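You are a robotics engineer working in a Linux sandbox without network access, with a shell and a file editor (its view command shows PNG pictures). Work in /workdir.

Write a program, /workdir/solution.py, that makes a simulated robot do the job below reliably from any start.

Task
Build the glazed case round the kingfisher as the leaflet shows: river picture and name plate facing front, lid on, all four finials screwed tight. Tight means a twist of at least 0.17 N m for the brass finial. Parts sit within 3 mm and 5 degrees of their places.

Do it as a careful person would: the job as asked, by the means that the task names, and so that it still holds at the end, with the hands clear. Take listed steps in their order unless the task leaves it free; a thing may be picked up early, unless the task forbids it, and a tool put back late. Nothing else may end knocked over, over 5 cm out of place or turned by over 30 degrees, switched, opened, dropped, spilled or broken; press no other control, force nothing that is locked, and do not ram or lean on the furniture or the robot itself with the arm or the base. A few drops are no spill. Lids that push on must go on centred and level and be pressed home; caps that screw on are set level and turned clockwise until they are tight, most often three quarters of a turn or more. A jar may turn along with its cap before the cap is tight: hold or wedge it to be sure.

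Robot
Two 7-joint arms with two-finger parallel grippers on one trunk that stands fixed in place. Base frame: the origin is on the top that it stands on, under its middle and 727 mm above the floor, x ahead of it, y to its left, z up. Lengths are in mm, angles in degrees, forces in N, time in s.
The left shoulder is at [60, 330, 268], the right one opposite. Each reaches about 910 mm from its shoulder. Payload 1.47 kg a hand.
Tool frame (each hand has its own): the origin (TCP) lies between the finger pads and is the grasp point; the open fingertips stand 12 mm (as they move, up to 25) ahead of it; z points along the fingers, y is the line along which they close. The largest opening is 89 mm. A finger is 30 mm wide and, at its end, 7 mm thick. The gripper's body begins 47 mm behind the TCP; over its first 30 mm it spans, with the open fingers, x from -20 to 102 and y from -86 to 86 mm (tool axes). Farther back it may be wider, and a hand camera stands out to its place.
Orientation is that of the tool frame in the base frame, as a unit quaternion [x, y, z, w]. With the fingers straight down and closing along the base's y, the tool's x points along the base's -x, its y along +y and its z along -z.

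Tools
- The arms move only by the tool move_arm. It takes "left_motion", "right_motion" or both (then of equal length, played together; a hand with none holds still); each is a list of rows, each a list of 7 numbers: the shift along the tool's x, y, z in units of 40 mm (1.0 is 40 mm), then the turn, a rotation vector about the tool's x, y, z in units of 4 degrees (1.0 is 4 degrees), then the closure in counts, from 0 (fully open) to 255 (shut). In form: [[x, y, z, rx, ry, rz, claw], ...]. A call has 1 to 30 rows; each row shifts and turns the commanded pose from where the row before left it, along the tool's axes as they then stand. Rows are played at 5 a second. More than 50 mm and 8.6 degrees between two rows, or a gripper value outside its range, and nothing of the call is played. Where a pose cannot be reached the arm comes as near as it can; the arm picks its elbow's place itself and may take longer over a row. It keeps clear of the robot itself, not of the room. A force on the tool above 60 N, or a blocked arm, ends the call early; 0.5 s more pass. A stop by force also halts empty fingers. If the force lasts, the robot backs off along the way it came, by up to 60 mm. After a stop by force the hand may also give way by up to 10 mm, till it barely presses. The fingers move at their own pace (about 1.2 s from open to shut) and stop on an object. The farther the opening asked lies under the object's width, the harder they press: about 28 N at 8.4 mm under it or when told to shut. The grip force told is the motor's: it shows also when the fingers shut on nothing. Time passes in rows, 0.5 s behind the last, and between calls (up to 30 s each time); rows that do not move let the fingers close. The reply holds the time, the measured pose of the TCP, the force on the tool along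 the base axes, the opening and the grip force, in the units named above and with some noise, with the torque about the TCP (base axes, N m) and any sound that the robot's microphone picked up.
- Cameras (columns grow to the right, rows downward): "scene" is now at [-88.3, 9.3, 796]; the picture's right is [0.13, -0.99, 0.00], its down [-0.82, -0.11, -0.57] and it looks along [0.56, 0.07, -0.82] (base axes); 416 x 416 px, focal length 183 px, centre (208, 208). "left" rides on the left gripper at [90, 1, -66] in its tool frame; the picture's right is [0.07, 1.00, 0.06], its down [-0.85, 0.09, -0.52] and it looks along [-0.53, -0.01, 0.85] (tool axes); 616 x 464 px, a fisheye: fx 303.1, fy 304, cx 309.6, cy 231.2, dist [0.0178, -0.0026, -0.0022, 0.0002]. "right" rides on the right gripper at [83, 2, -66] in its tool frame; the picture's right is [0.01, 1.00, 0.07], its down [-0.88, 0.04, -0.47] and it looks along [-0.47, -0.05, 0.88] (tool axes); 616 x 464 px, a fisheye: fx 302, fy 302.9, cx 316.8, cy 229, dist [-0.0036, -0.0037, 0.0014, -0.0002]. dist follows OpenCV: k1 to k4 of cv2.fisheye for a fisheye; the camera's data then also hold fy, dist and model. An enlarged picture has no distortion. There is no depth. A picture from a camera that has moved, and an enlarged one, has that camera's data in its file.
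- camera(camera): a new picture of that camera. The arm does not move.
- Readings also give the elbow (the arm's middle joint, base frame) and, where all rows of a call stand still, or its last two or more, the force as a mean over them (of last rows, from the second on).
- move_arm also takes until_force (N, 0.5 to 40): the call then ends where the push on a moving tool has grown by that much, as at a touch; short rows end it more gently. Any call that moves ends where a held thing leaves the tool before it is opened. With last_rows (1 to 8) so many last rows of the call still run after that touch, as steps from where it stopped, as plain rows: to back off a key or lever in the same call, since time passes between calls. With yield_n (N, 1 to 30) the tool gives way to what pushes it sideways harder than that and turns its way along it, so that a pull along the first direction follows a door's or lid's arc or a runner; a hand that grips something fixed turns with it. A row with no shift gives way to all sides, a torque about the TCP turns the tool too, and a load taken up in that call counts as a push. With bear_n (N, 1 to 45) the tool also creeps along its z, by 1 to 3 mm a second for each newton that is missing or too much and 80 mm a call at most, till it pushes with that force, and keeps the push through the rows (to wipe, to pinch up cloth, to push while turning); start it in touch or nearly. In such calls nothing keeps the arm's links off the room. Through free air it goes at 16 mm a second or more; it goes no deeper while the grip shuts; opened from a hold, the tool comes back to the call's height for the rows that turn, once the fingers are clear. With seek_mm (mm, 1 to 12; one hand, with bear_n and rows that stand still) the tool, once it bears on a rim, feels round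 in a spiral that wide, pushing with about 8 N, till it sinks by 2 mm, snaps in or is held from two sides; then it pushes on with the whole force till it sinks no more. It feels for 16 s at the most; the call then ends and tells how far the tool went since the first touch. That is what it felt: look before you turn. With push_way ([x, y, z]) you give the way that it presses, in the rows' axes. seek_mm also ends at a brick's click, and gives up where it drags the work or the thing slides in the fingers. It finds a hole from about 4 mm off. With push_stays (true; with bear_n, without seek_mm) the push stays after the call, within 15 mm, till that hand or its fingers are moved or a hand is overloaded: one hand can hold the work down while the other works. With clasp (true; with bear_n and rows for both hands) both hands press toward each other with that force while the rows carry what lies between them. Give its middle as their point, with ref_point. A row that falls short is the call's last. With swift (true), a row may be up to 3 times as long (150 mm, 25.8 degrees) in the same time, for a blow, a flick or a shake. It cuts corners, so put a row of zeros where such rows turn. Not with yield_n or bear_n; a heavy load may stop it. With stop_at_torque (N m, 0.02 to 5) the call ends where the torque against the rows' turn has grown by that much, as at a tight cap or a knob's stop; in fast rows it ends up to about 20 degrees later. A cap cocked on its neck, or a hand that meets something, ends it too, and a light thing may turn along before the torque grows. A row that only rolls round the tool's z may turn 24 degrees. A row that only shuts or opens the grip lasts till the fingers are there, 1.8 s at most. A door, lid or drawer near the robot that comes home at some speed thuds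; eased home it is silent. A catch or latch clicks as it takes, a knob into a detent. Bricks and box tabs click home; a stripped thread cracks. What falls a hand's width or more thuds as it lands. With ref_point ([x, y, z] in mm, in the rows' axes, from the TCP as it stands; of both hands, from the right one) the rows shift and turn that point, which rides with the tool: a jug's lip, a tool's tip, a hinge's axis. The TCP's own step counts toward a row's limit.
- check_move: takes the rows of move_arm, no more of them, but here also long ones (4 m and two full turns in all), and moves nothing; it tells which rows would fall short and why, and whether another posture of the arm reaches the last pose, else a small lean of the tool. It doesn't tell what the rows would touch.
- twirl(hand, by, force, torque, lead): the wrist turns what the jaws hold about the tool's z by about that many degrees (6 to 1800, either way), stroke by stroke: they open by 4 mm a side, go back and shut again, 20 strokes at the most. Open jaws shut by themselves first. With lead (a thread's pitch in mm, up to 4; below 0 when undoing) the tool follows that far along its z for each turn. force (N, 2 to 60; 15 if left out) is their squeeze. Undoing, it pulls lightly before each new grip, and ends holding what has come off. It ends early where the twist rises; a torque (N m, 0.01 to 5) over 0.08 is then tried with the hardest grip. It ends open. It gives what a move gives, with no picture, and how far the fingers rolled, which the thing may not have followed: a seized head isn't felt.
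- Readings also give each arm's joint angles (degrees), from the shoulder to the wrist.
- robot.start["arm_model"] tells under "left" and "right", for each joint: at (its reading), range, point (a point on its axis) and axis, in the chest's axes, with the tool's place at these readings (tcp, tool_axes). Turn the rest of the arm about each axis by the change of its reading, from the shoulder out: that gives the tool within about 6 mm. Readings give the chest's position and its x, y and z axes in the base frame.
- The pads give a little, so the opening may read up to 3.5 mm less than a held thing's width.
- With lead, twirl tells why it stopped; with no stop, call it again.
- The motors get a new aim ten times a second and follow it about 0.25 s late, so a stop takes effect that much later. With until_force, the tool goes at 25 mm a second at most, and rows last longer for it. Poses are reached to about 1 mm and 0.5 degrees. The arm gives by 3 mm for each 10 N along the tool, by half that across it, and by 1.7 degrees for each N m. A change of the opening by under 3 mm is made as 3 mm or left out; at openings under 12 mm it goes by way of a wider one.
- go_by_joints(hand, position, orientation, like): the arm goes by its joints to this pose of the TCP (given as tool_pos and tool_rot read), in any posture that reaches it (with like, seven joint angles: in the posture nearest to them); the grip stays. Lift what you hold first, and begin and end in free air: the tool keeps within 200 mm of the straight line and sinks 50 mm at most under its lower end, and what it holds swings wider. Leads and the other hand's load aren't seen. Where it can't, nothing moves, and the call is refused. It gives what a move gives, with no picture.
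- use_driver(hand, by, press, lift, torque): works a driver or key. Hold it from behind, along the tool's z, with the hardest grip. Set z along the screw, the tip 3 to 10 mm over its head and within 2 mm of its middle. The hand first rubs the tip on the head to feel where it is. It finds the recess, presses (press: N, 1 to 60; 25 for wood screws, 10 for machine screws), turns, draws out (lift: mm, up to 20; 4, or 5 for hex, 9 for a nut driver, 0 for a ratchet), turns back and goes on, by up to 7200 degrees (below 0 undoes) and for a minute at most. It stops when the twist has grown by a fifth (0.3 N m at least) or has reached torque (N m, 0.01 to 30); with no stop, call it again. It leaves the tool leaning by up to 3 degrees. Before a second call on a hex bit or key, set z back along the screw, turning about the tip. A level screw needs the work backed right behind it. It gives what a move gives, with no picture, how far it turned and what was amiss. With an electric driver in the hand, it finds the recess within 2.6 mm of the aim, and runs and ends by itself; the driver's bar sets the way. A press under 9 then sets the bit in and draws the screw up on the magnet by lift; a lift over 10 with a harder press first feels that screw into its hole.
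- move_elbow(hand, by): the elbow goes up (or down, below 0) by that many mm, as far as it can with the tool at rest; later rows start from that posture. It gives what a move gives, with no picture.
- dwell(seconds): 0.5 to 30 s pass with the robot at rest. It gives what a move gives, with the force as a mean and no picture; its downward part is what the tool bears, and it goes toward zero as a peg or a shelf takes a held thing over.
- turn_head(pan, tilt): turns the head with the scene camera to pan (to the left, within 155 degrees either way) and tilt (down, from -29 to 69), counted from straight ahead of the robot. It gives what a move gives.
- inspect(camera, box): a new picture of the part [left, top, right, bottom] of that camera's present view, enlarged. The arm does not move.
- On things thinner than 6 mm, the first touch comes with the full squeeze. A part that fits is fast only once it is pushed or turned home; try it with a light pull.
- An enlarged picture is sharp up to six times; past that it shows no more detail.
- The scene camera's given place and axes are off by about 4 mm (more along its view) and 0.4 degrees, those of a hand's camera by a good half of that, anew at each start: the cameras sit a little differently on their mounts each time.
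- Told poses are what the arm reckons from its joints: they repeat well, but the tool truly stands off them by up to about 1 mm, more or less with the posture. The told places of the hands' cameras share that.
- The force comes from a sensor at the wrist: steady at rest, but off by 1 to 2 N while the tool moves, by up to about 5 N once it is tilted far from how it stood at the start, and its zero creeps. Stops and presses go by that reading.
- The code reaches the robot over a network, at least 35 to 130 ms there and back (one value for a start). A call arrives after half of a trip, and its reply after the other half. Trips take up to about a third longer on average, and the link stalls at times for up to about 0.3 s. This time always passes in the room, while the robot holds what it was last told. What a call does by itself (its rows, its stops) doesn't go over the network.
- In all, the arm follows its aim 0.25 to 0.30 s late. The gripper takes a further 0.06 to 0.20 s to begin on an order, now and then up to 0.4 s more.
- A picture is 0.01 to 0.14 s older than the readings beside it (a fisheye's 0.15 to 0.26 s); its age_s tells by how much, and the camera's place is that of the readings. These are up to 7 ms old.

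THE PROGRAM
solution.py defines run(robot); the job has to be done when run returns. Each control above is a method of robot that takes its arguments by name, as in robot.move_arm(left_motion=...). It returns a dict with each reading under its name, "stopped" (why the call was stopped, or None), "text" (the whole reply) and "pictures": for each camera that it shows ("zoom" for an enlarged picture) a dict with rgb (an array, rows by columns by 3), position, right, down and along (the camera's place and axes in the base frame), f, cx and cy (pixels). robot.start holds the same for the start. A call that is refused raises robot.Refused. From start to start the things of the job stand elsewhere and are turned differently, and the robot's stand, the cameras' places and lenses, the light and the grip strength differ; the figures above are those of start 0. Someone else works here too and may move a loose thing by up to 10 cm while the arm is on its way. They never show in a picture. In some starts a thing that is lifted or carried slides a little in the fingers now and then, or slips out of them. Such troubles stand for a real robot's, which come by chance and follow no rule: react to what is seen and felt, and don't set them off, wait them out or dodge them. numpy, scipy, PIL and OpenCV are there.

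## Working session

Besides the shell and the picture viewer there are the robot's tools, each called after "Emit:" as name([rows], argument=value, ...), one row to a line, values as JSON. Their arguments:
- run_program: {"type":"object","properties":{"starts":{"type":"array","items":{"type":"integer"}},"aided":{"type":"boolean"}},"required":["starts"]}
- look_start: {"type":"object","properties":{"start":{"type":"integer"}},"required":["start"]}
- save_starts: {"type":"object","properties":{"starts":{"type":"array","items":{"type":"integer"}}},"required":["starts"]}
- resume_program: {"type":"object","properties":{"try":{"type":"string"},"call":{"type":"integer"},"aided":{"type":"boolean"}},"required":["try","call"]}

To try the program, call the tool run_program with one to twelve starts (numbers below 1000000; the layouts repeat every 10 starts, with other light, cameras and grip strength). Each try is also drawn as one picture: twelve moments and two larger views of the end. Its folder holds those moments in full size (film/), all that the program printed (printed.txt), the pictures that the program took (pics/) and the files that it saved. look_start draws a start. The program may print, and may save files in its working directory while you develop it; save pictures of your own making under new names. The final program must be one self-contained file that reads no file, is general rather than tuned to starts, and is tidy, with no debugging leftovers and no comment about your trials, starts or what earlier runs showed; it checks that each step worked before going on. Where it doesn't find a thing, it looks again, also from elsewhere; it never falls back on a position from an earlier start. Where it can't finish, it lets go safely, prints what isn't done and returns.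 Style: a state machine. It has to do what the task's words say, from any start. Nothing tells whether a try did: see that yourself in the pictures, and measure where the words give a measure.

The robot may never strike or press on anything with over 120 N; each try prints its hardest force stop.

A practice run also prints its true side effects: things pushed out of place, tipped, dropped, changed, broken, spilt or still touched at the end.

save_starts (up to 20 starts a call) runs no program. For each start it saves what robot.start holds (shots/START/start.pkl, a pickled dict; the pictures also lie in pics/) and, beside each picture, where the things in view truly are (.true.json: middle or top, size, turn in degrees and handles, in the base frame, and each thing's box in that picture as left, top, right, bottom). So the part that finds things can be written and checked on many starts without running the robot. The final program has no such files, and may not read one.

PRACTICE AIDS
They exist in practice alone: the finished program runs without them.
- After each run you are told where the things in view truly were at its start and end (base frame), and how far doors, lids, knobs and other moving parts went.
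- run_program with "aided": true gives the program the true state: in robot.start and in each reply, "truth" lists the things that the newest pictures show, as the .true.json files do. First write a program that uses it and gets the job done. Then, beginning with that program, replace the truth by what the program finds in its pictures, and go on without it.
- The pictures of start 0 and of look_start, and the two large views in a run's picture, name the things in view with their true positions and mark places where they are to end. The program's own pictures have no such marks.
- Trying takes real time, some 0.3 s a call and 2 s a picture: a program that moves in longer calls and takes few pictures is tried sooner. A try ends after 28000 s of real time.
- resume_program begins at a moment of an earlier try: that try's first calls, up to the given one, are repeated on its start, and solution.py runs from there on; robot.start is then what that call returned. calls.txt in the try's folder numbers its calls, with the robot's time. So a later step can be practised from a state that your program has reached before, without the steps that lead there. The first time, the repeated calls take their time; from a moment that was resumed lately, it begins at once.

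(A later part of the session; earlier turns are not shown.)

View /workdir/pics/m.png

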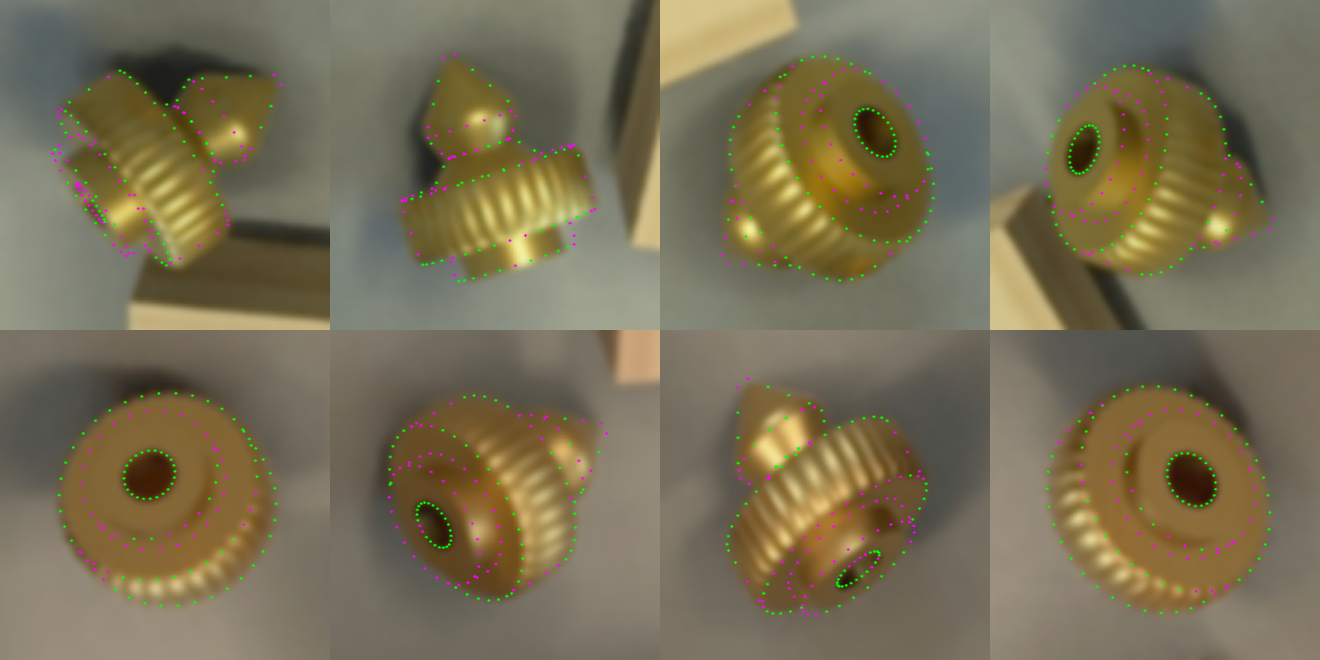

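```bash
cd /workdir && wc -l src/* && cat mk.sh mkdrop.sh && cat src/a_geometry.py src/b_kit.py
```

```text
  193 src/a_geometry.py
  132 src/b_kit.py
  236 src/c_vision.py
  231 src/d_bench.py
  306 src/e_arm.py
  204 src/f_plan.py
  407 src/g_job.py
 1709 total
#!/bin/bash
# mk.sh dev0 | dev1 | final
cat src/*.py > solution.py
[ "$1" = final ] || { echo "SCREW=${1#dev}" >> solution.py; cat dev/hook.py >> solution.py; }
python -c "import solution"
#!/bin/bash
./mk.sh $1; echo "DROPLIST='$2'.split(',')" >> solution.py; cat dev/x_drop.py >> solution.py; python -c "import solution"
"""Build the glazed case round the kingfisher.

Every part has a solid model whose edges are fitted to pictures of the hand cameras. One hand
fetches a part and holds it over its place, the other looks on from the side, and the part is
lowered by touch. Lengths are in mm, angles in degrees, poses are 4 x 4 matrices in the base frame.
"""
import collections
import contextlib
import copy
import itertools
from dataclasses import dataclass, replace
from functools import cached_property, lru_cache

import cv2
import numpy as np
from scipy.optimize import least_squares
from scipy.spatial import ConvexHull
from scipy.spatial.transform import Rotation

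# ---------------------------------------------------------------------------------- geometry

UP = np.array([0.0, 0.0, 1.0])


def pose(position=(0, 0, 0), yaw=0.0, pitch=0.0, roll=0.0):
    matrix = np.eye(4)
    matrix[:3, :3] = Rotation.from_euler("ZYX", [yaw, pitch, roll], degrees=True).as_matrix()
    matrix[:3, 3] = position
    return matrix


def twist(step):
    """The pose of a shift (first three numbers) and a rotation vector (last three)."""
    matrix = np.eye(4)
    matrix[:3, :3] = cv2.Rodrigues(np.radians(np.asarray(step[3:6], float)))[0]
    matrix[:3, 3] = step[:3]
    return matrix


def fingers_down(position, heading, lean=0.0):
    """A tool pose with the camera's side toward heading; the fingers lean that way by lean."""
    return pose(position, heading, -lean, 180)


def inverse(matrix):
    return np.linalg.inv(matrix)


def apply(matrix, points):
    return np.asarray(points, float) @ matrix[:3, :3].T + matrix[:3, 3]


def shifted(matrix, shift):
    moved = matrix.copy()
    moved[:3, 3] += shift
    return moved


def at_height(matrix, z):
    return shifted(matrix, UP * (z - matrix[2, 3]))


def heading_of(vector):
    return np.degrees(np.arctan2(vector[1], vector[0]))


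def direction(heading):
    return np.array([np.cos(np.radians(heading)), np.sin(np.radians(heading)), 0.0])


def length(vectors):
    return np.linalg.norm(vectors, axis=-1)


def unit(vectors):
    return vectors / np.maximum(length(vectors), 1e-9)[..., None]


def turn_between(a, b):
    """The rotation vector, in the axes of pose a, that turns it into pose b."""
    return Rotation.from_matrix(a[:3, :3].T @ b[:3, :3]).as_rotvec(degrees=True)


def tilt_of(matrix):
    return np.degrees(np.arccos(np.clip(matrix[2, 2], -1, 1)))


def box(half_x, half_y, bottom, top, at=(0, 0)):
    corners = itertools.product((-half_x, half_x), (-half_y, half_y), (bottom, top))
    return np.array(list(corners), float) + (*at, 0)


def lathe(*profile, at=(0, 0), sides=24):
    """The corners of a round solid, from (radius, height) pairs."""
    ring = np.array([direction(360 * k / sides) for k in range(sides)])
    return np.vstack([ring * radius + (*at, z) for radius, z in profile])


def egg(centre, half, pitch=0.0):
    ball = lathe(*[direction(a)[:2] for a in range(-80, 81, 20)], sides=18)
    return apply(pose(centre, 0, pitch), ball * half)


def hull_edges(hull, spacing=3.0):
    """Samples of a convex solid's edges: rows of point, tangent and the two faces' normals."""
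    rows = []
    for face, (corners, neighbours) in enumerate(zip(hull.simplices, hull.neighbors)):
        for opposite, other in enumerate(neighbours):
            normals = hull.equations[[face, other], :3]
            if other > face and normals[0] @ normals[1] < 0.9999:
                a, b = hull.points[np.delete(corners, opposite)]
                count = int(np.ceil(length(b - a) / spacing))
                rows += [[a + (b - a) * (k + 0.5) / count, b - a, *normals] for k in range(count)]
    rows = np.array(rows)
    rows[:, 1] = unit(rows[:, 1])
    return rows


def hull_planes(hull):
    return np.unique(hull.equations.round(5), axis=0)


def hull_skin(hull, spacing=6.0):
    """Points all over a convex solid's faces."""
    points = []
    for a, b, c in hull.points[hull.simplices]:
        count = int(np.ceil(max(length(b - a), length(c - a), length(c - b)) / spacing))
        u, v = np.triu_indices(count + 1)
        points.append(a + np.outer(v - u, b - a) / count + np.outer(u, c - a) / count)
    points = np.vstack([hull.points] + points)
    return points[np.unique((2 * points / spacing).round(), axis=0, return_index=True)[1]]


def outside(planes, points):
    """How far the points lie outside each of the planes."""
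    return points @ planes[:, :3].T + planes[:, 3]


class Shape:
    """A union of convex solids, with holes cut in; blurs are solids with no crisp outline."""

    def __init__(self, solids, cuts=(), blurs=(), scale=1.0, clear=False):
        self.solids, self.cuts, self.blurs = (
            [ConvexHull(np.asarray(points) * scale) for points in group] for group in (solids, cuts, blurs))
        self.clear = clear
        self.planes = [hull_planes(hull) for hull in self.solids + self.blurs]
        self.corners = np.vstack([hull.points for hull in self.solids + self.blurs])
        self.low, self.high = self.corners.min(0), self.corners.max(0)
        self.middle = (self.low + self.high) / 2

    @cached_property
    def skin(self):
        return np.vstack([hull_skin(hull) for hull in self.solids + self.blurs])

    @cached_property
    def edges(self):
        edges = np.vstack([hull_edges(hull) for hull in self.solids])
        for cut in self.cuts:
            edges = edges[outside(hull_planes(cut), edges[:, 0]).max(1) > 0.01]
        for cut, planes in itertools.product(self.cuts, self.planes):
            rim = hull_edges(cut)
            gaps = outside(planes, rim[:, 0])
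            rim[:, 2] = rim[:, 3] = planes[gaps.argmax(1), :3]
            on_one_face = (gaps.max(1) < 0.01) & ((gaps > -0.01).sum(1) == 1)
            edges = np.vstack([edges, rim[on_one_face]])
        return edges[self.gap(edges[:, 0]) > -0.05]

    def gap(self, points):
        """About how far the points lie from the shape; below zero inside it."""
        return np.min([outside(planes, points).max(1) for planes in self.planes], axis=0)

    def hides(self, points, eye, grow=-0.1):
        """Which of the points the shape, grown by so much, hides from the eye."""
        hidden = np.zeros(len(points), bool)
        for planes in self.planes:
            start, end = outside(planes, points) - grow, outside(planes, eye) - grow
            if not self.clear and end.max() > 0:
                crossing = start / np.where(start == end, 1e-9, start - end)
                enter = np.where(start > end, crossing, 0).max(1)
                leave = np.where(start < end, crossing, 1).min(1)
                hidden |= np.maximum(enter, 0) < np.minimum(leave, 1)
        return hidden

    def outline(self, eye):
        """Points and tangents of the edges that show from the eye."""
        facing = ((eye - self.edges[:, :1]) * self.edges[:, 2:]).sum(2) > 0
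        bend = (self.edges[:, 2] * self.edges[:, 3]).sum(1)
        crisp = (bend < 0.75) & (not self.clear) | (bend > 0.9999)
        edges = self.edges[(facing[:, 0] != facing[:, 1]) | (facing[:, 0] & crisp)]
        edges = edges[~self.hides(edges[:, 0], eye)]
        return edges[:, 0], edges[:, 1]



# ---------------------------------------------------------------------------------- the kit
# Sizes are those of a kit of scale 1. The case's frame lies on the tray under the middle of the
# sand; its front, with the slot for the name plate, is toward -y.

RODS = [(85, 52), (85, -52), (-85, -52), (-85, 52)]
WOOD, SAND, PILLAR_TOP, LID_TOP, ROD_TIP = 37.4, 38.0, 168.4, 175.6, 185.6
ROUND = 10          # the step in which turns of a round part are tried
USUAL_SCALE = 0.95
FINGERTIP = 24.5    # ahead of the TCP
PITCH = 1.0         # of the rods' thread
TIGHT = 0.21        # N m
LOW_DECK = 13.5     # the height of the holders, and of the lid as it is laid out
UPRIGHT = 10        # the most that a part leans that has not fallen


@dataclass(eq=False)
class Kind:
    """A sort of part. Its origin is the middle of the face that it is seated on."""
    name: str
    shape: Shape
    symmetry: int                   # the smallest turn about z that leaves it the same
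    tints: dict                     # the colours of its body or its faces, as View.tints tells them
    rest: float = 0.0               # its origin's height over the tray, as laid out
    stand: Shape = None             # the holder that it is laid out on
    seats: list = ()                # its places, in the case's frame
    entry: float = 0.0              # how high over its seat it first meets the case
    thread: float = 0.0             # how much of that way is made by screwing
    grasps: list = ()               # pairs of a tool pose in its own frame and the width between the fingers
    wobble: tuple = (0.5, 4, 0.5)   # how far it may turn in the fingers, about the tool's axes
    swivel: float = 0.0             # how far the hand comes to lean on it, about its y, if it tips in the fingers
    slack: float = 0.2              # how far the true thing may differ from its shape
    falls: list = ()                # the tilts, and turns about its own z, at which it lies after a fall
    waists: list = ()               # where it is held then: a frame, the width, and the turn from one way to the next
    second_grasps: list = ()        # more grasps for the hand that takes it over
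    lettered: bool = False          # whether there is writing on its front
    peg: tuple = None               # the colour of its peg, if only that tells which way up it lies

    def lean(self, grasp):
        """The most that the fingers lean in that grasp, whether or not the part tips between them."""
        return max(180 - tilt_of(pose(pitch=turn) @ grasp) for turn in (0, self.swivel))

    def postures(self, decks):
        """Its poses over a point of the tray: as laid out, and as it may lie after a fall on decks of such heights."""
        yield pose(UP * self.rest)
        for deck, (tilt, spin) in itertools.product(decks, self.falls):
            lying = pose(roll=tilt) @ pose(yaw=spin) @ pose(-self.shape.middle)
            yield shifted(lying, UP * (deck - apply(lying, self.shape.corners)[:, 2].min()))


def plinth_shape(scale):
    rods = [lathe((3, 33), (3, ROD_TIP - 1.6), (2, ROD_TIP), at=rod, sides=16) for rod in RODS]
    holes = [lathe((3.4, 30), (3.4, SAND), at=(-42, -12)), lathe((4.4, 30), (4.4, SAND), at=(54, 22)),
             box(6.9, 6.9, 30, SAND, (12, 0)), box(28.9, 3.3, 30, WOOD, (0, -77.1))]
    holes += [box(11.9, 11.9, 33, WOOD, rod) for rod in RODS]
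    return Shape([box(108, 80, 8, WOOD, (0, -8)), box(71, 45, WOOD - 0.1, SAND)] + rods, holes, scale=scale)


def part_kinds(scale):
    """The parts, in the leaflet's order."""

    def shape(*solids, **more):
        return Shape(solids, scale=scale, **more)

    def kind(name, form, symmetry, seats, rest, entry, **more):
        seats = [pose(np.array(seat[:3]) * scale, *seat[3:]) for seat in seats]
        return Kind(name, form, symmetry, seats=seats, rest=rest * scale, entry=entry * scale, **more)

    def waists(width, turn, *heights, pitch=0):
        return [(pose(height * scale * UP, pitch=pitch), width * scale, turn) for height in heights]

    def grasps(width, height, most=24, spins=(0,), offsets=(0,)):
        """With the fingertips at that height of the part; fingers that lean, up to most, rock on their corners."""
        return [(fingers_down((x * scale, 0, height * scale + abs(lean) / 10), spin, lean)
                 @ pose((6 * np.sign(lean), 0, -FINGERTIP)), width * scale)
                for lean in sorted(range(-most, most + 1, 12), key=abs) for spin in spins for x in offsets]

    def pane(name, half, seats, **paint):
        form = shape(box(half, 1.5, 0, 128.8), cuts=[box(half - 1.8, 1.5, 0, 127)], clear=not paint)
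        return kind(name, form, 360 if paint else 180, seats, rest=5.2, entry=PILLAR_TOP - WOOD,
                    tints=paint or dict(top=(-0.18, -0.05)), stand=shape(box(35, 14, 0, 23)),
                    grasps=grasps(3, 99, spins=(0, 180) if paint else (0,)),
                    falls=[(90, 0), (90, 14), (80, 0)], waists=waists(2 * half, 180, *range(4, 125, 12)))

    pebble = shape(lathe((14, 0), (17.3, 3), (17.8, 8), (16.5, 14), (11, 19.5), (3, 21.8)),
                   lathe((1.7, -9), (3, -4), (3, 0), sides=12), cuts=[lathe((0.6, 21), (0.6, 21.8), sides=16)])
    reed = shape(lathe((7.1, 0), (7.4, 3), (7.4, 18.5), (6, 22)), lathe((2.2, -9), (4, -4), (4, 0), sides=12),
                 blurs=[lathe((5.5, 22), (5.5, 91), sides=8)])
    beak = np.r_[apply(pose((-29, 0.9, 96.6), pitch=80), lathe((4.4, 0), sides=12)), [(-56, 0.9, 93.1)]]
    peg = np.r_[box(5.4, 4, -11, 0), box(4, 5.4, -11, 0), box(3.5, 3.5, -14, 0)]
    bird = shape(lathe((13.3, 0), (10.5, 29.5)), peg, egg((-16.1, 0.9, 97.2), (15.2, 13.2, 13.6)), beak,
                 blurs=[np.r_[egg((0, 0, 57), (19, 16, 42), -22), egg((16, 0, 42), (12, 17, 30), -20)]])
    groove = [box(2.1, 2.1, 0, 131, (8.9, 0)), box(2.1, 3.5, 134.995, 135, (8.9, 0))]
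    grooves = [apply(pose(yaw=90 * k), cut) for k in range(4) for cut in groove]
    pillar = shape(np.r_[box(11, 11, 1, 134), box(10, 10, 0, 135)], cuts=[lathe((3.8, 0), (3.8, 135))] + grooves)
    lid = shape(box(100, 67, 0, 6.7), lathe((11.9, 16.5), (11.9, 27.5), (9, 31), (0, 33)),
                cuts=[box(70, 41, 0, 6.7)] + [lathe((4, 0), (4, 6.7), at=rod) for rod in RODS])
    finial = shape(lathe((8.5, 0), (8.5, 3.6)), lathe((12.4, 3.6), (12.4, 12.6), sides=36),
                   lathe((7.8, 12.6), (4.6, 16.1), sides=16), lathe((4.6, 16.1), (6.5, 19.6), (0, 30.6), sides=16),
                   cuts=[lathe((3.2, 0), (3.2, 3))])
    return [
        kind("name plate", shape(box(28.1, 2.5, 0, 29)), 360, [(0, -77.1, 29.2)], rest=5, entry=8.2,
             tints=dict(top=(0, 0), back=(0.1, -0.05)), lettered=True, stand=shape(box(36, 11, 0, 12)),
             grasps=grasps(5, 15, 12, (0, 180), (0, 12, -12)) + grasps(56.2, 13, 36, (90, -90)), wobble=(1, 4, 1.5),
             falls=[(tilt, 0) for tilt in (30, 60, 90)], waists=waists(56.2, 180, 14.5, 6, -2, 23, 31)),
        kind("pebble", pebble, ROUND, [(-42, -12, SAND)], rest=14, entry=9,
             tints=dict(body=(0, 0)), peg=(0.15, -0.28), slack=0.7, stand=shape(box(12, 12, 0, 14)),
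             grasps=grasps(35.5, 2.5, 12), wobble=(1.5, 2, 0.1),
             falls=[(36, 0), (140, 0), (180, 0)], waists=waists(35.5, ROUND, 9, 3) + waists(5.6, ROUND, -6.5)),
        kind("reed tuft", reed, ROUND, [(54, 22, SAND)], rest=14, entry=9,
             tints=dict(body=(-0.15, -0.5)), stand=shape(box(12, 12, 0, 14)), grasps=grasps(14.8, 22),
             falls=[(90, 0)], waists=waists(14.8, ROUND, *range(-6, 80, 12)),
             second_grasps=grasps(14.8, 48, 12) + grasps(14.8, 72, 12)),
        kind("kingfisher", bird, 360, [(12, 0, SAND)], rest=17.6, entry=14,
             tints=dict(body=(-0.55, 0.2)), slack=0.4, stand=shape(box(20, 20, 0, 17.6)),
             grasps=grasps(32.3, 45, 12, (0, 180), (-1,)), wobble=(2.5, 4, 3), swivel=30,
             falls=[(88, spin) for spin in (-30, 0, 30, 150, 180, 210, 270)] + [(72, -45), (72, 225)],
             waists=waists(11.5, 90, -17) + waists(26.6, ROUND, -2) + waists(35.5, ROUND, 57, pitch=-25)),
        kind("pillar", pillar, 90, [(*rod, 33.4) for rod in RODS], rest=0, entry=ROD_TIP - 33.4,
             tints=dict(body=(0.23, -0.08)), grasps=grasps(22, 100),
             falls=[(0, 0), (90, 0)], waists=waists(22, 90, *range(7, 130, 20))),
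        pane("backdrop", 77.3, [(0, 52, WOOD)], front=(-0.2, 0.17), back=(0.12, -0.2), top=(0.08, -0.13)),
        pane("wide pane", 77.3, [(0, -52, WOOD)]),
        pane("narrow pane", 44.3, [(85, 0, WOOD, 90), (-85, 0, WOOD, 90)]),
        kind("lid", lid, 180, [(0, 0, PILLAR_TOP)], rest=8.4, entry=ROD_TIP - PILLAR_TOP,
             tints={}, stand=shape(*[box(5, 40, 0, 8, (x, 0)) for x in (-50, 50)]),
             grasps=grasps(23.8, 14, spins=range(0, 180, 15)), wobble=(1, 3, 2), falls=[(0, 0)]),
        kind("finial", finial, ROUND, [(*rod, LID_TOP) for rod in RODS], rest=0, entry=ROD_TIP - LID_TOP, thread=6.5,
             tints=dict(body=(0.18, -0.5)), slack=0.3, grasps=grasps(25.5, 2.7), wobble=(0.5, 1.5, 0.1),
             falls=[(0, 0), (124, 0)], waists=waists(25.5, ROUND, 8, 0, -3), second_grasps=grasps(13, 16, 0)),
    ]
```

```bash
cd /workdir && cat src/c_vision.py src/d_bench.py
```

```text
# ---------------------------------------------------------------------------------- pictures

class View:
    """An enlarged picture, with its camera's pose and the (shape, pose) of what stands in its way."""

    def __init__(self, picture, camera, screens=(), grey=(0, 0), source="scene"):
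        self.camera, self.screens, self.grey, self.source = camera, list(screens), grey, source
        self.focal = picture["f"]
        self.centre = np.array([picture["cx"], picture["cy"]]) - 0.5
        self.image = cv2.GaussianBlur((np.asarray(picture["rgb"], np.float32) / 255) ** 0.7, (0, 0), 0.9)
        self.size = np.array(self.image.shape[1::-1])
        self.grain = max(3 * np.median(length(cv2.Sobel(self.image, -1, 1, 0, scale=1 / 8)[::4, ::4])), 0.004)

    @property
    def eye(self):
        return self.camera[:3, 3]

    def move(self, motion):
        self.camera = motion @ self.camera
        self.screens = [(shape, motion @ place) for shape, place in self.screens]

    def halved(self):
        view = copy.copy(self)
        view.image, view.size = cv2.pyrDown(self.image), self.size // 2
        view.focal, view.centre = self.focal / 2, self.centre / 2
        return view

    def project(self, points):
        local = (points - self.eye) @ self.camera[:3, :3]
        return self.centre + self.focal * local[..., :2] / np.maximum(local[..., 2:], 1.0)

    def covers(self, pixels):
        return ((pixels > 3) & (pixels < self.size - 4)).all(-1)

    def colours(self, points):
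        """At those points: the logarithms of red and of blue over green, less those of grey."""
        columns, rows = np.clip(self.project(points).round(), 0, self.size - 1).astype(int).T
        levels = np.log(self.image[rows, columns] + 0.01)
        return levels[:, ::2] - levels[:, 1:2] - self.grey

    def tints(self, points, screens=()):
        """The colours of those points that show."""
        return self.colours(points)[self.shows(points, screens)]

    def shows(self, points, screens=()):
        """Which points lie in the picture and behind neither a hand nor a (shape, pose) of screens."""
        shown = self.covers(self.project(points))
        for shape, place in self.screens + list(screens):
            back = inverse(place)
            shown[shown] = ~shape.hides(apply(back, points[shown]), apply(back, self.eye), 0.6)
        return shown


def stitch(whole, tiles, factor=2.5):
    """A picture made finer by enlarged tiles of it, each brought to its brightness."""
    picture = dict(whole, **{key: whole[key] * factor for key in ("f", "cx", "cy")})
    coarse = cv2.resize(np.asarray(whole["rgb"], np.float32), None, fx=factor, fy=factor)
    total = np.dstack([coarse, np.ones_like(coarse[..., 0])]) / 100
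    for tile in tiles:
        zoom = picture["f"] / tile["f"]
        warp = np.c_[zoom * np.eye(2), [picture[key] - 0.5 - zoom * (tile[key] - 0.5) for key in ("cx", "cy")]]
        fade = np.minimum.outer(*(np.clip(np.bartlett(n) * 12, 0, 1) for n in tile["rgb"].shape[:2]))[..., None]
        patch = cv2.warpAffine(np.float32(np.dstack([tile["rgb"] * fade, fade])), warp, coarse.shape[1::-1])
        patch[..., :3] *= (coarse * patch[..., 3:]).sum() / max(patch[..., :3].sum(), 1)
        total += patch
    return dict(picture, rgb=total[..., :3] / total[..., 3:])


def sample(image, pixels):
    return cv2.remap(image, pixels.astype(np.float32), None, cv2.INTER_LINEAR)


class Track:
    """The edges that a picture shows near the outline that a shape is expected to have in it."""

    PEAKS = 6

    def __init__(self, view, shape, place, reach, screens):
        self.view = view
        points, tangents = shape.outline(apply(inverse(place), view.eye))
        world = apply(place, points)
        pixels = view.project(world)
        along = view.project(apply(place, points + tangents)) - pixels
        zoom = view.focal / np.maximum((world - view.eye) @ view.camera[:3, 2], 1.0)
        keep = view.shows(world, screens) & (length(along) > 0.15 * zoom)
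        self.points, self.pixels, self.zoom = points[keep], pixels[keep], zoom[keep]
        along = unit(along[keep])
        self.normals = along[:, ::-1] * (-1, 1)
        self.offsets = self.weights = np.zeros((0, self.PEAKS))
        if keep.any():
            self.scan(along, int(np.clip(reach * np.median(self.zoom), self.PEAKS, 90)))

    def scan(self, along, span):
        """Keep the strongest edges across the outline: their offsets in mm, and weights up to 1."""
        steps = np.arange(-span, span + 1)
        normals, along = self.normals[:, None], along[:, None]
        lines = self.pixels[:, None] + steps[:, None] * normals
        taps = [lines + k * along for k in np.linspace(-1, 1, 5) * max(2, 1.2 * np.median(self.zoom))]
        image = self.view.image
        across, askew = (length(sum(sample(image, tap + way) - sample(image, tap - way) for tap in taps)) / 10
                         for way in (normals, along))
        before, here, after, askew = across[:, :-2], across[:, 1:-1], across[:, 2:], askew[:, 1:-1]
        peak = (here > before) & (here >= after)
        between = peak * (after - before) / np.maximum(4 * here - 2 * before - 2 * after, 1e-9)
        weights = peak * here ** 2 / (here ** 2 + 6 * askew ** 2 + 1e-12) * here / (here + self.view.grain)
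        weights *= here > 0.5 * self.view.grain
        best = np.argsort(-weights, axis=1)[:, :self.PEAKS]
        self.weights = np.take_along_axis(weights, best, 1)
        self.offsets = np.take_along_axis(steps[1:-1] + between, best, 1) / self.zoom[:, None]

    def motion(self, place):
        """How far, in mm, each piece of the outline moves sideways when the shape goes to place."""
        return ((self.view.project(apply(place, self.points)) - self.pixels) * self.normals).sum(1) / self.zoom


def align(views, shape, model, spread, reach, screens=(), slack=0.2):
    """Find the numbers x for which the shape, at model(x, view), lies on the edges of all views.

    spread tells how far each number may be from zero, slack how far the true thing may differ
    from its shape. Returns x and the support: the share of the outline that was found in the
    pictures, or NaN if hardly any of it is in view.
    """
    spread = np.asarray(spread, float)
    x, support = np.zeros(len(spread)), 0.0
    guesses = np.random.default_rng(0).uniform(-1, 1, (600, len(x)))
    for span in (reach, 1.0 + slack):
        tracks = [Track(view, shape, model(x * spread, view), span, screens) for view in views]
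        offsets = np.vstack([track.offsets for track in tracks])
        weights = np.vstack([track.weights for track in tracks])
        if len(offsets) < 12:
            return x * spread, np.nan
        sharpest = np.hypot(slack, 0.6 / np.concatenate([track.zoom for track in tracks]))[:, None]
        jacobian = np.transpose([
            np.concatenate([track.motion(model((x + step) * spread, track.view)) for track in tracks]) / 0.01
            for step in 0.01 * np.eye(len(x))])

        def settle(step, blur):
            while True:
                width = np.hypot(blur, sharpest)
                misses = offsets - (jacobian @ step)[:, None]
                pull = weights * np.exp(-0.5 * (misses / width) ** 2)
                if blur < 0.01:
                    return np.minimum(pull.max(1) / 0.6, 1).mean(), step
                pull /= (pull.sum(1, keepdims=True) + 0.2) * (2 * width) ** 2
                stiffness = jacobian.T * pull.sum(1) @ jacobian + np.eye(len(x))
                step = step + np.linalg.solve(stiffness, jacobian.T @ (pull * misses).sum(1) - x - step)
                blur *= 0.75

        results = [settle(np.zeros(len(x)), blur) for blur in (span / 2, 0.3)]
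        if span > 2:
            few = slice(None, None, 1 + len(offsets) // 250)
            misses = offsets[few] - (guesses @ jacobian[few].T)[..., None]
            scores = (weights[few] / (1 + (5 * misses / span) ** 2)).max(2).sum(1)
            results += [settle(guesses[k], span / 5) for k in np.argsort(-scores)[:4]]
        support, step = max(results, key=lambda result: result[0] - 0.005 * length(x + result[1]) ** 2)
        x = x + step
    return x * spread, support


def refine(views, shape, place, spread, reach, screens=(), slack=0.2, pivot=None):
    """Fit a pose that may be off by spread (three shifts, three turns) in the frame of pivot."""
    pivot = pose(apply(place, shape.middle)) if pivot is None else pivot
    inner = inverse(pivot) @ place
    x, support = align(views, shape, lambda x, _: pivot @ twist(x) @ inner, spread, reach, screens, slack)
    return pivot @ twist(x) @ inner, support


def calibrate(views, shape, rough):
    """From views of one camera round a shape: the camera's correction, the shape's pose and relative size."""
    spread = np.array([2, 2, 4, 0.3, 0.3, 0.3, 10, 10, 10, 0.15, 0.15, 3, 0.03])
    fits = [(view, *refine([view], shape, rough, (7, 7, 12, 0.5, 0.5, 2), 10)) for view in views]
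    fits = [(view, inverse(view.camera) @ place @ pose(shape.middle)) for view, place, support in fits if support > 0.6]
    if len(fits) < 4:
        return None

    def misses(x):
        rows, x = [x], x * spread
        middle = rough @ twist(x[6:12]) @ pose(shape.middle * (1 + x[12]))
        for view, seen in fits:
            expected = inverse(view.camera @ twist(x[:6])) @ middle
            rows += [(expected[:3, 3] - seen[:3, 3] * (1 + x[12])) / 0.4, turn_between(seen, expected) / 0.08]
        return np.concatenate(rows)

    x = least_squares(misses, np.zeros(len(spread)), loss="soft_l1", f_scale=2).x * spread
    return twist(x[:6]), rough @ twist(x[6:12]), 1 + x[12]



class Relief:
    """Where the views agree on level edges, by height and direction, over a square of the tray."""

    def __init__(self, views, middle, half, cell=1.25):
        self.views, self.middle, self.cell, self.layers = views, middle, cell, {}
        self.coarse = [view.halved() if view.focal * cell > 2.5 * length(view.eye - middle[:3, 3]) else view
                       for view in views]
        steps = np.arange(-half, half, cell)
        self.grid = apply(middle, np.dstack(np.meshgrid(steps, steps, [0])))

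    def layer(self, height):
        """The strength of edges across each of eight directions, in percent."""
        if height not in self.layers:
            angles = np.arange(8, dtype=np.float32) * np.pi / 8
            mix = np.array([np.cos(angles) ** 2, np.sin(2 * angles), np.sin(angles) ** 2])
            total, seen = 0, 0
            for view in self.coarse:
                pixels = view.project(self.grid + UP * height)
                dx, dy = (cv2.Sobel(sample(view.image, pixels), -1, *order, scale=1 / 8) for order in ((1, 0), (0, 1)))
                across = np.abs(np.dstack([(dx * dx).sum(2), (dx * dy).sum(2), (dy * dy).sum(2)]) @ mix) + 1e-9
                strength = across / (across + 5 * np.roll(across, 4, 2)) / (1 + view.grain / np.sqrt(across))
                covered = cv2.erode(view.covers(pixels).astype(np.float32), None)[..., None]
                total, seen = total + covered * cv2.dilate(strength, None), seen + covered
            percent = 100 * total / np.maximum(seen, 0.75 * len(self.views))
            self.layers[height] = np.ascontiguousarray(np.moveaxis(percent, 2, 0), np.uint8)
        return self.layers[height]

    def search(self, shape, posture, symmetry, count):
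        """The likeliest poses of a shape that lies on the tray in that posture, turned any way."""
        points, tangents = shape.outline(apply(inverse(posture), 1e4 * UP))
        points, tangents = apply(posture, points), tangents @ posture[:3, :3].T
        keep = np.unique((points / (2 * self.cell)).round(), axis=0, return_index=True)[1]
        keep = np.random.default_rng(0).permutation(keep[np.abs(tangents[keep, 2]) < 0.5])[:60]
        points, across = points[keep], heading_of(tangents[keep].T) + 90
        radius, size = int(length(points[:, :2]).max() / self.cell) + 2, len(self.grid)
        best, yaws = np.zeros((2, size, size), np.float32)
        for yaw in np.arange(0, symmetry, min(90 / radius, ROUND)):
            votes = np.zeros((size + 2 * radius,) * 2, np.uint16)
            for (x, y, z), angle in zip(apply(pose(yaw=yaw), points), across + yaw):
                row, column = radius - round(y / self.cell), radius - round(x / self.cell)
                votes[row:row + size, column:column + size] += self.layer(3 * round(z / 3))[round(angle / 22.5) % 8]
            votes = cv2.blur(np.float32(votes[radius:-radius, radius:-radius]), (3, 3))
            yaws[votes > best] = yaw
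            best = np.maximum(best, votes)
        peaks = np.argwhere((best == cv2.dilate(best, np.ones((11, 11)))) & (best > 15 * len(points)))
        peaks = sorted(map(tuple, peaks), key=lambda peak: -best[peak])[:count]
        return [pose(self.grid[peak], heading_of(self.middle[:, 0]) + yaws[peak]) @ posture for peak in peaks]


# ---------------------------------------------------------------------------------- the bench

FOUND = 0.38    # the least support of a part in a place where it is expected
SURE = 0.54     # the same, anywhere else


@dataclass(eq=False)
class Part:
    kind: Kind
    place: np.ndarray
    seat: np.ndarray = None     # its pose in the case's frame, once it is built in


def face_points(shape, face, eye):
    """Points of a shape's upper body, or of its front, back or top if that faces the eye."""
    if face == "body":
        points = shape.skin[shape.skin[:, 2] > 0.6 * shape.high[2]]
        return 0.7 * points + 0.3 * points.mean(0)
    _, side, top = normal = {"front": (0, -1, 0), "back": (0, 1, 0), "top": (0, 0, 1)}[face]
    heights = [1] if top else np.linspace(0.6, 0.85, 4)
    points = np.array(list(itertools.product(np.linspace(-0.8, 0.8, 25), [side], heights))) * shape.high
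    return points if unit(eye - shape.middle) @ normal > 0.15 else points[:0]


def tint_miss(views, kind, place, screens):
    """How far the colours at that place are from those of the kind; strong ones may differ more."""
    misses = []
    for view, (face, known) in itertools.product(views, kind.tints.items()):
        points = apply(place, face_points(kind.shape, face, apply(inverse(place), view.eye)))
        tints = np.vstack([known, view.tints(points, screens)])
        tints /= 1 + 2 * length(tints)[:, None]
        if len(tints) > 10:
            misses.append(np.quantile(length(tints[1:] - tints[0]), 0.3))
    return np.mean(misses) if misses else 0.0


def lettering(view, shape, place, screens):
    """How plainly letters show high up on the shape's front, up to 1; below 0 if it is seen to be bare."""
    points = apply(place, [[shape.high * (x, -1, z) for x in np.linspace(-0.7, 0.7, 60)] for z in (0.68, 0.72, 0.76)])
    facing, shown = -unit(apply(inverse(place), view.eye) - shape.middle)[1], view.shows(points[1], screens)
    if facing < 0.2 or shown.sum() < 20:
        return 0.0
    levels = sample(view.image, view.project(points[:, shown])).mean((0, 2))
    ripple = np.median(np.abs(levels[4:] - 2 * levels[2:-2] + levels[:-4])) / view.grain
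    return facing * np.log2(np.clip(ripple / 1.6, 0.5, 2))


def right_way(views, kind, place, screens):
    """Of the poses with the same outline, that in which letters and colours agree best; and how well they do."""
    turns = [(0, 0), (180, 0), (0, 180), (180, 180)][:4 if kind.lettered else 2 if "front" in kind.tints else 1]
    ways = [place @ pose(kind.shape.middle, *turn) @ pose(-kind.shape.middle) for turn in turns]
    marks = [0.2 * sum(lettering(view, kind.shape, way, screens) for view in views if kind.lettered)
             - 3 * max(tint_miss(views, kind, way, screens) - 0.07, 0) for way in ways]
    return ways[np.argmax(marks)], max(marks)


def peg_up(views, kind, place):
    """The pose turned about the body's middle till the peg is where the views show its colour, if they do."""
    middle = 0.42 * UP * kind.shape.high
    ways = [pose(apply(place, middle), yaw, tilt) @ pose(-middle)
            for tilt in range(100, 181, 5) for yaw in range(0, 360, 10)]
    pegs = np.array([apply(way, 0.6 * UP * kind.shape.low) for way in ways])
    misses = np.mean([np.minimum(length(view.colours(pegs) - kind.peg), 0.3) for view in views], axis=0)
    return ways[misses.argmin()] if misses.min() < 0.14 else place


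def measure_plinth(views, rough, scale):
    """From views of one camera round the plinth: the camera's correction, the plinth's pose and its scale."""
    guesses = Relief(views, rough, 170, 2).search(plinth_shape(scale), pose(), 360, 1) if views else ()
    if not guesses:
        return None
    fits = [(*refine(views, plinth_shape(size), guesses[0], (5, 5, 10, 0.1, 0.1, 2), 10, slack=1.5), size)
            for size in scale * np.linspace(0.92, 1.08, 7)]
    case, _, scale = max(fits, key=lambda fit: fit[1])
    for _ in range(2):
        result = calibrate(views, plinth_shape(scale), case)
        if result is None:
            return None
        correction, case, scale = *result[:2], scale * result[2]
    return correction, case, scale


def clearance(tool, opening, obstacles):
    """How near the hand comes to the obstacles on its way straight down to that pose, up to 20 mm."""
    hand = hand_shape(round(opening))
    points = obstacles[length(obstacles[:, :2] - tool[:2, 3]) < 170]
    points = np.vstack([points - UP * lift for lift in (0, 25, 50)])
    points = points[points[:, 2] > apply(tool, hand.corners)[:, 2].min() - 1.5]
    return hand.gap(apply(inverse(tool), points)).min(initial=20.0)


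class Bench:
    """What is known of the case and of the parts round it."""

    def __init__(self, case, scale):
        self.case, self.scale = case, scale
        self.plinth, self.kinds = plinth_shape(scale), part_kinds(scale)
        self.parts, self.stands = [], []
        self.trays = sorted((case @ pose((x * scale, 40 * scale, 0)) for x in (280, 0, -280)), key=lambda at: -at[1, 3])

    @property
    def floor(self):
        return self.case[2, 3]

    @property
    def deck(self):
        """The height of the case's top face."""
        closed = any(part.kind.name == "lid" and part.seat is not None for part in self.parts)
        return self.scale * (LID_TOP if closed else SAND)

    def loose(self, kind=None):
        return [part for part in self.parts if part.seat is None and kind in (None, part.kind)]

    def missing(self, kind):
        return len(kind.seats) - sum(part.kind is kind for part in self.parts)

    def free_seats(self, kind):
        taken = [part.seat[:3, 3] for part in self.parts if part.kind is kind and part.seat is not None]
        return [seat for seat in kind.seats if all(length(seat[:3, 3] - other) > 1 for other in taken)]

    def solids(self, but=None):
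        parts = [(part.kind.shape, part.place) for part in self.parts if part is not but]
        return [(self.plinth, self.case)] + parts + self.stands

    def obstacles(self, but=None):
        points = np.vstack([apply(place, shape.skin) for shape, place in self.solids(but)])
        return points[np.unique((points / 4).round(), axis=0, return_index=True)[1]]

    def follow_case(self, views):
        """See where the case stands now, and shift each camera's views so that they agree on it."""
        screens = self.solids()[1:]
        case, support = refine(views, self.plinth, self.case, (3, 3, 0.3, 0.05, 0.05, 1.5), 5, screens)
        if not support > SURE:
            guesses = [self.case] + Relief(views, self.case, 240, 2).search(self.plinth, pose(), 360, 4)
            fits = [refine(views, self.plinth, guess, (10, 10, 0.3, 0.05, 0.05, 5), 14, screens)
                    for guess in guesses if length(turn_between(guess, self.case)) < 60]
            case, support = max([(case, support)] + fits, key=lambda fit: np.nan_to_num(fit[1]))
        if not support > FOUND:
            raise Setback("the case is not where it stood")
        case = pose((*case[:2, 3], self.floor), heading_of(case[:, 0]))
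        for part in self.parts:
            if part.seat is not None:
                part.place = case @ inverse(self.case) @ part.place
        self.case = case
        for group in [list(group) for _, group in itertools.groupby(views, lambda view: view.source)]:
            seen, support = refine(group, self.plinth, case, (0.6, 0.6, 0.6, 0.12, 0.12, 0.12), 1.9, screens)
            for view in group if support > FOUND else ():
                view.move(case @ inverse(seen))

    def examine(self, views, kind, place, but=None, doubt=1.0):
        """Fit a loose part near that place; returns its pose and its support."""
        pivot = pose(apply(place, kind.shape.middle), heading_of(place[:, 0]))
        spread = np.multiply(doubt, (4, 12, 12, 12))
        if tilt_of(place) < UPRIGHT and abs(place[2, 3] - self.floor - kind.rest) < 3:
            pivot = at_height(pivot, apply(place, kind.shape.corners)[:, 2].max())
            spread = 1, 5 if kind.shape.high[1] < 4 else 1, 1, 6
        return refine(views, kind.shape, place, (5, 5, *np.multiply(doubt, spread)), 8, self.solids(but),
                      kind.slack + 0.15, pivot)

    def recognise(self, views, kind, guess):
        """The pose of a part near the guess, and a score for its outline, letters and colours."""
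        (place, support), screens = self.examine(views, kind, guess), self.solids()
        if not support > FOUND:
            return place, 0.0
        place, support = self.examine(views, kind, peg_up(views, kind, place) if kind.peg else place, doubt=0.6)
        shown = np.mean([view.shows(apply(place, kind.shape.skin[::5]), screens) for view in views])
        place, mark = right_way(views, kind, place, screens)
        return place, support * min(0.4 + shown, 1) + mark

    def taken(self, kind, place):
        """Whether a part at that place would be stuck in a known thing."""
        points = apply(place, kind.shape.skin[::5])
        return any((shape.gap(apply(inverse(other), points)) < 3).mean() > 0.6
                   for shape, other in self.solids() if shape is not kind.stand)

    def review(self, reliefs):
        """Forget the parts that are no longer where they were."""
        for part in list(self.parts):
            relief = min(reliefs, key=lambda relief: length((relief.middle - part.place)[:2, 3]))
            if part.seat is None:
                part.place, support = self.examine(relief.views, part.kind, part.place, part, 0.5)
                gone = not support > SURE + 0.1
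            else:
                gone = self.examine(relief.views, part.kind, part.place, part, 0.3)[1] < FOUND + 0.1
            if gone:
                self.parts.remove(part)

    def guesses(self, relief, kind, decks):
        """Where the relief may show a part of that kind: on the tray, on decks of such heights, or in a seat.

        A finial on its side has few level edges, so it is also tried wherever one may stand upright.
        """
        spots = []
        for posture in kind.postures(decks):
            guesses = relief.search(kind.shape, posture, 360 if tilt_of(posture) else kind.symmetry, 20)
            free = (guess for guess in guesses if not self.taken(kind, guess))
            free = list(itertools.islice(free, self.missing(kind) + 4))
            spots = spots or [(*guess[:2, 3], self.floor) for guess in free]
            yield from free
            if tilt_of(posture) and kind.thread:
                yield from (pose(spot, yaw) @ posture for spot in spots for yaw in range(0, 360, 45))
        if relief.middle is self.trays[1]:
            yield from (shifted(self.case @ seat, UP * kind.thread / 2) for seat in self.free_seats(kind))

    def discover(self, reliefs):
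        """Add the missing parts, the largest ones first. reliefs maps each relief to the heights of its decks."""
        for kind in sorted(filter(self.missing, self.kinds), key=lambda kind: -kind.shape.solids[0].area):
            fits = [self.recognise(relief.views, kind, guess)
                    for relief, decks in reliefs.items() for guess in self.guesses(relief, kind, decks)]
            for place, score in sorted(fits, key=lambda fit: -fit[1]):
                if score > SURE and self.missing(kind) and not self.taken(kind, place):
                    self.add(Part(kind, place))

    def add(self, part):
        kind = part.kind
        foot = pose((*part.place[:2, 3], self.floor), heading_of(self.trays[0][:, 0]))
        stands = [place for shape, place in self.stands if shape is kind.stand]
        if kind.stand and len(stands) < len(kind.seats) and all(length((foot - at)[:2, 3]) > 25 for at in stands):
            self.stands.append((kind.stand, foot))
        if not kind.thread:
            part.seat = next((seat for seat in self.free_seats(kind) if self.sits(part, seat)), None)
        self.parts.append(part)

    def sits(self, part, seat):
        """Whether the part lies within 3 mm and 5 degrees of that seat."""
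        kind, seen = part.kind, inverse(self.case @ seat) @ part.place
        turn = (heading_of(seen[:, 0]) + kind.symmetry / 2) % kind.symmetry - kind.symmetry / 2
        middle = UP * kind.shape.middle
        return length(apply(seen, middle) - middle) < 3 and np.hypot(tilt_of(seen), turn * (kind.symmetry > ROUND)) < 5
```

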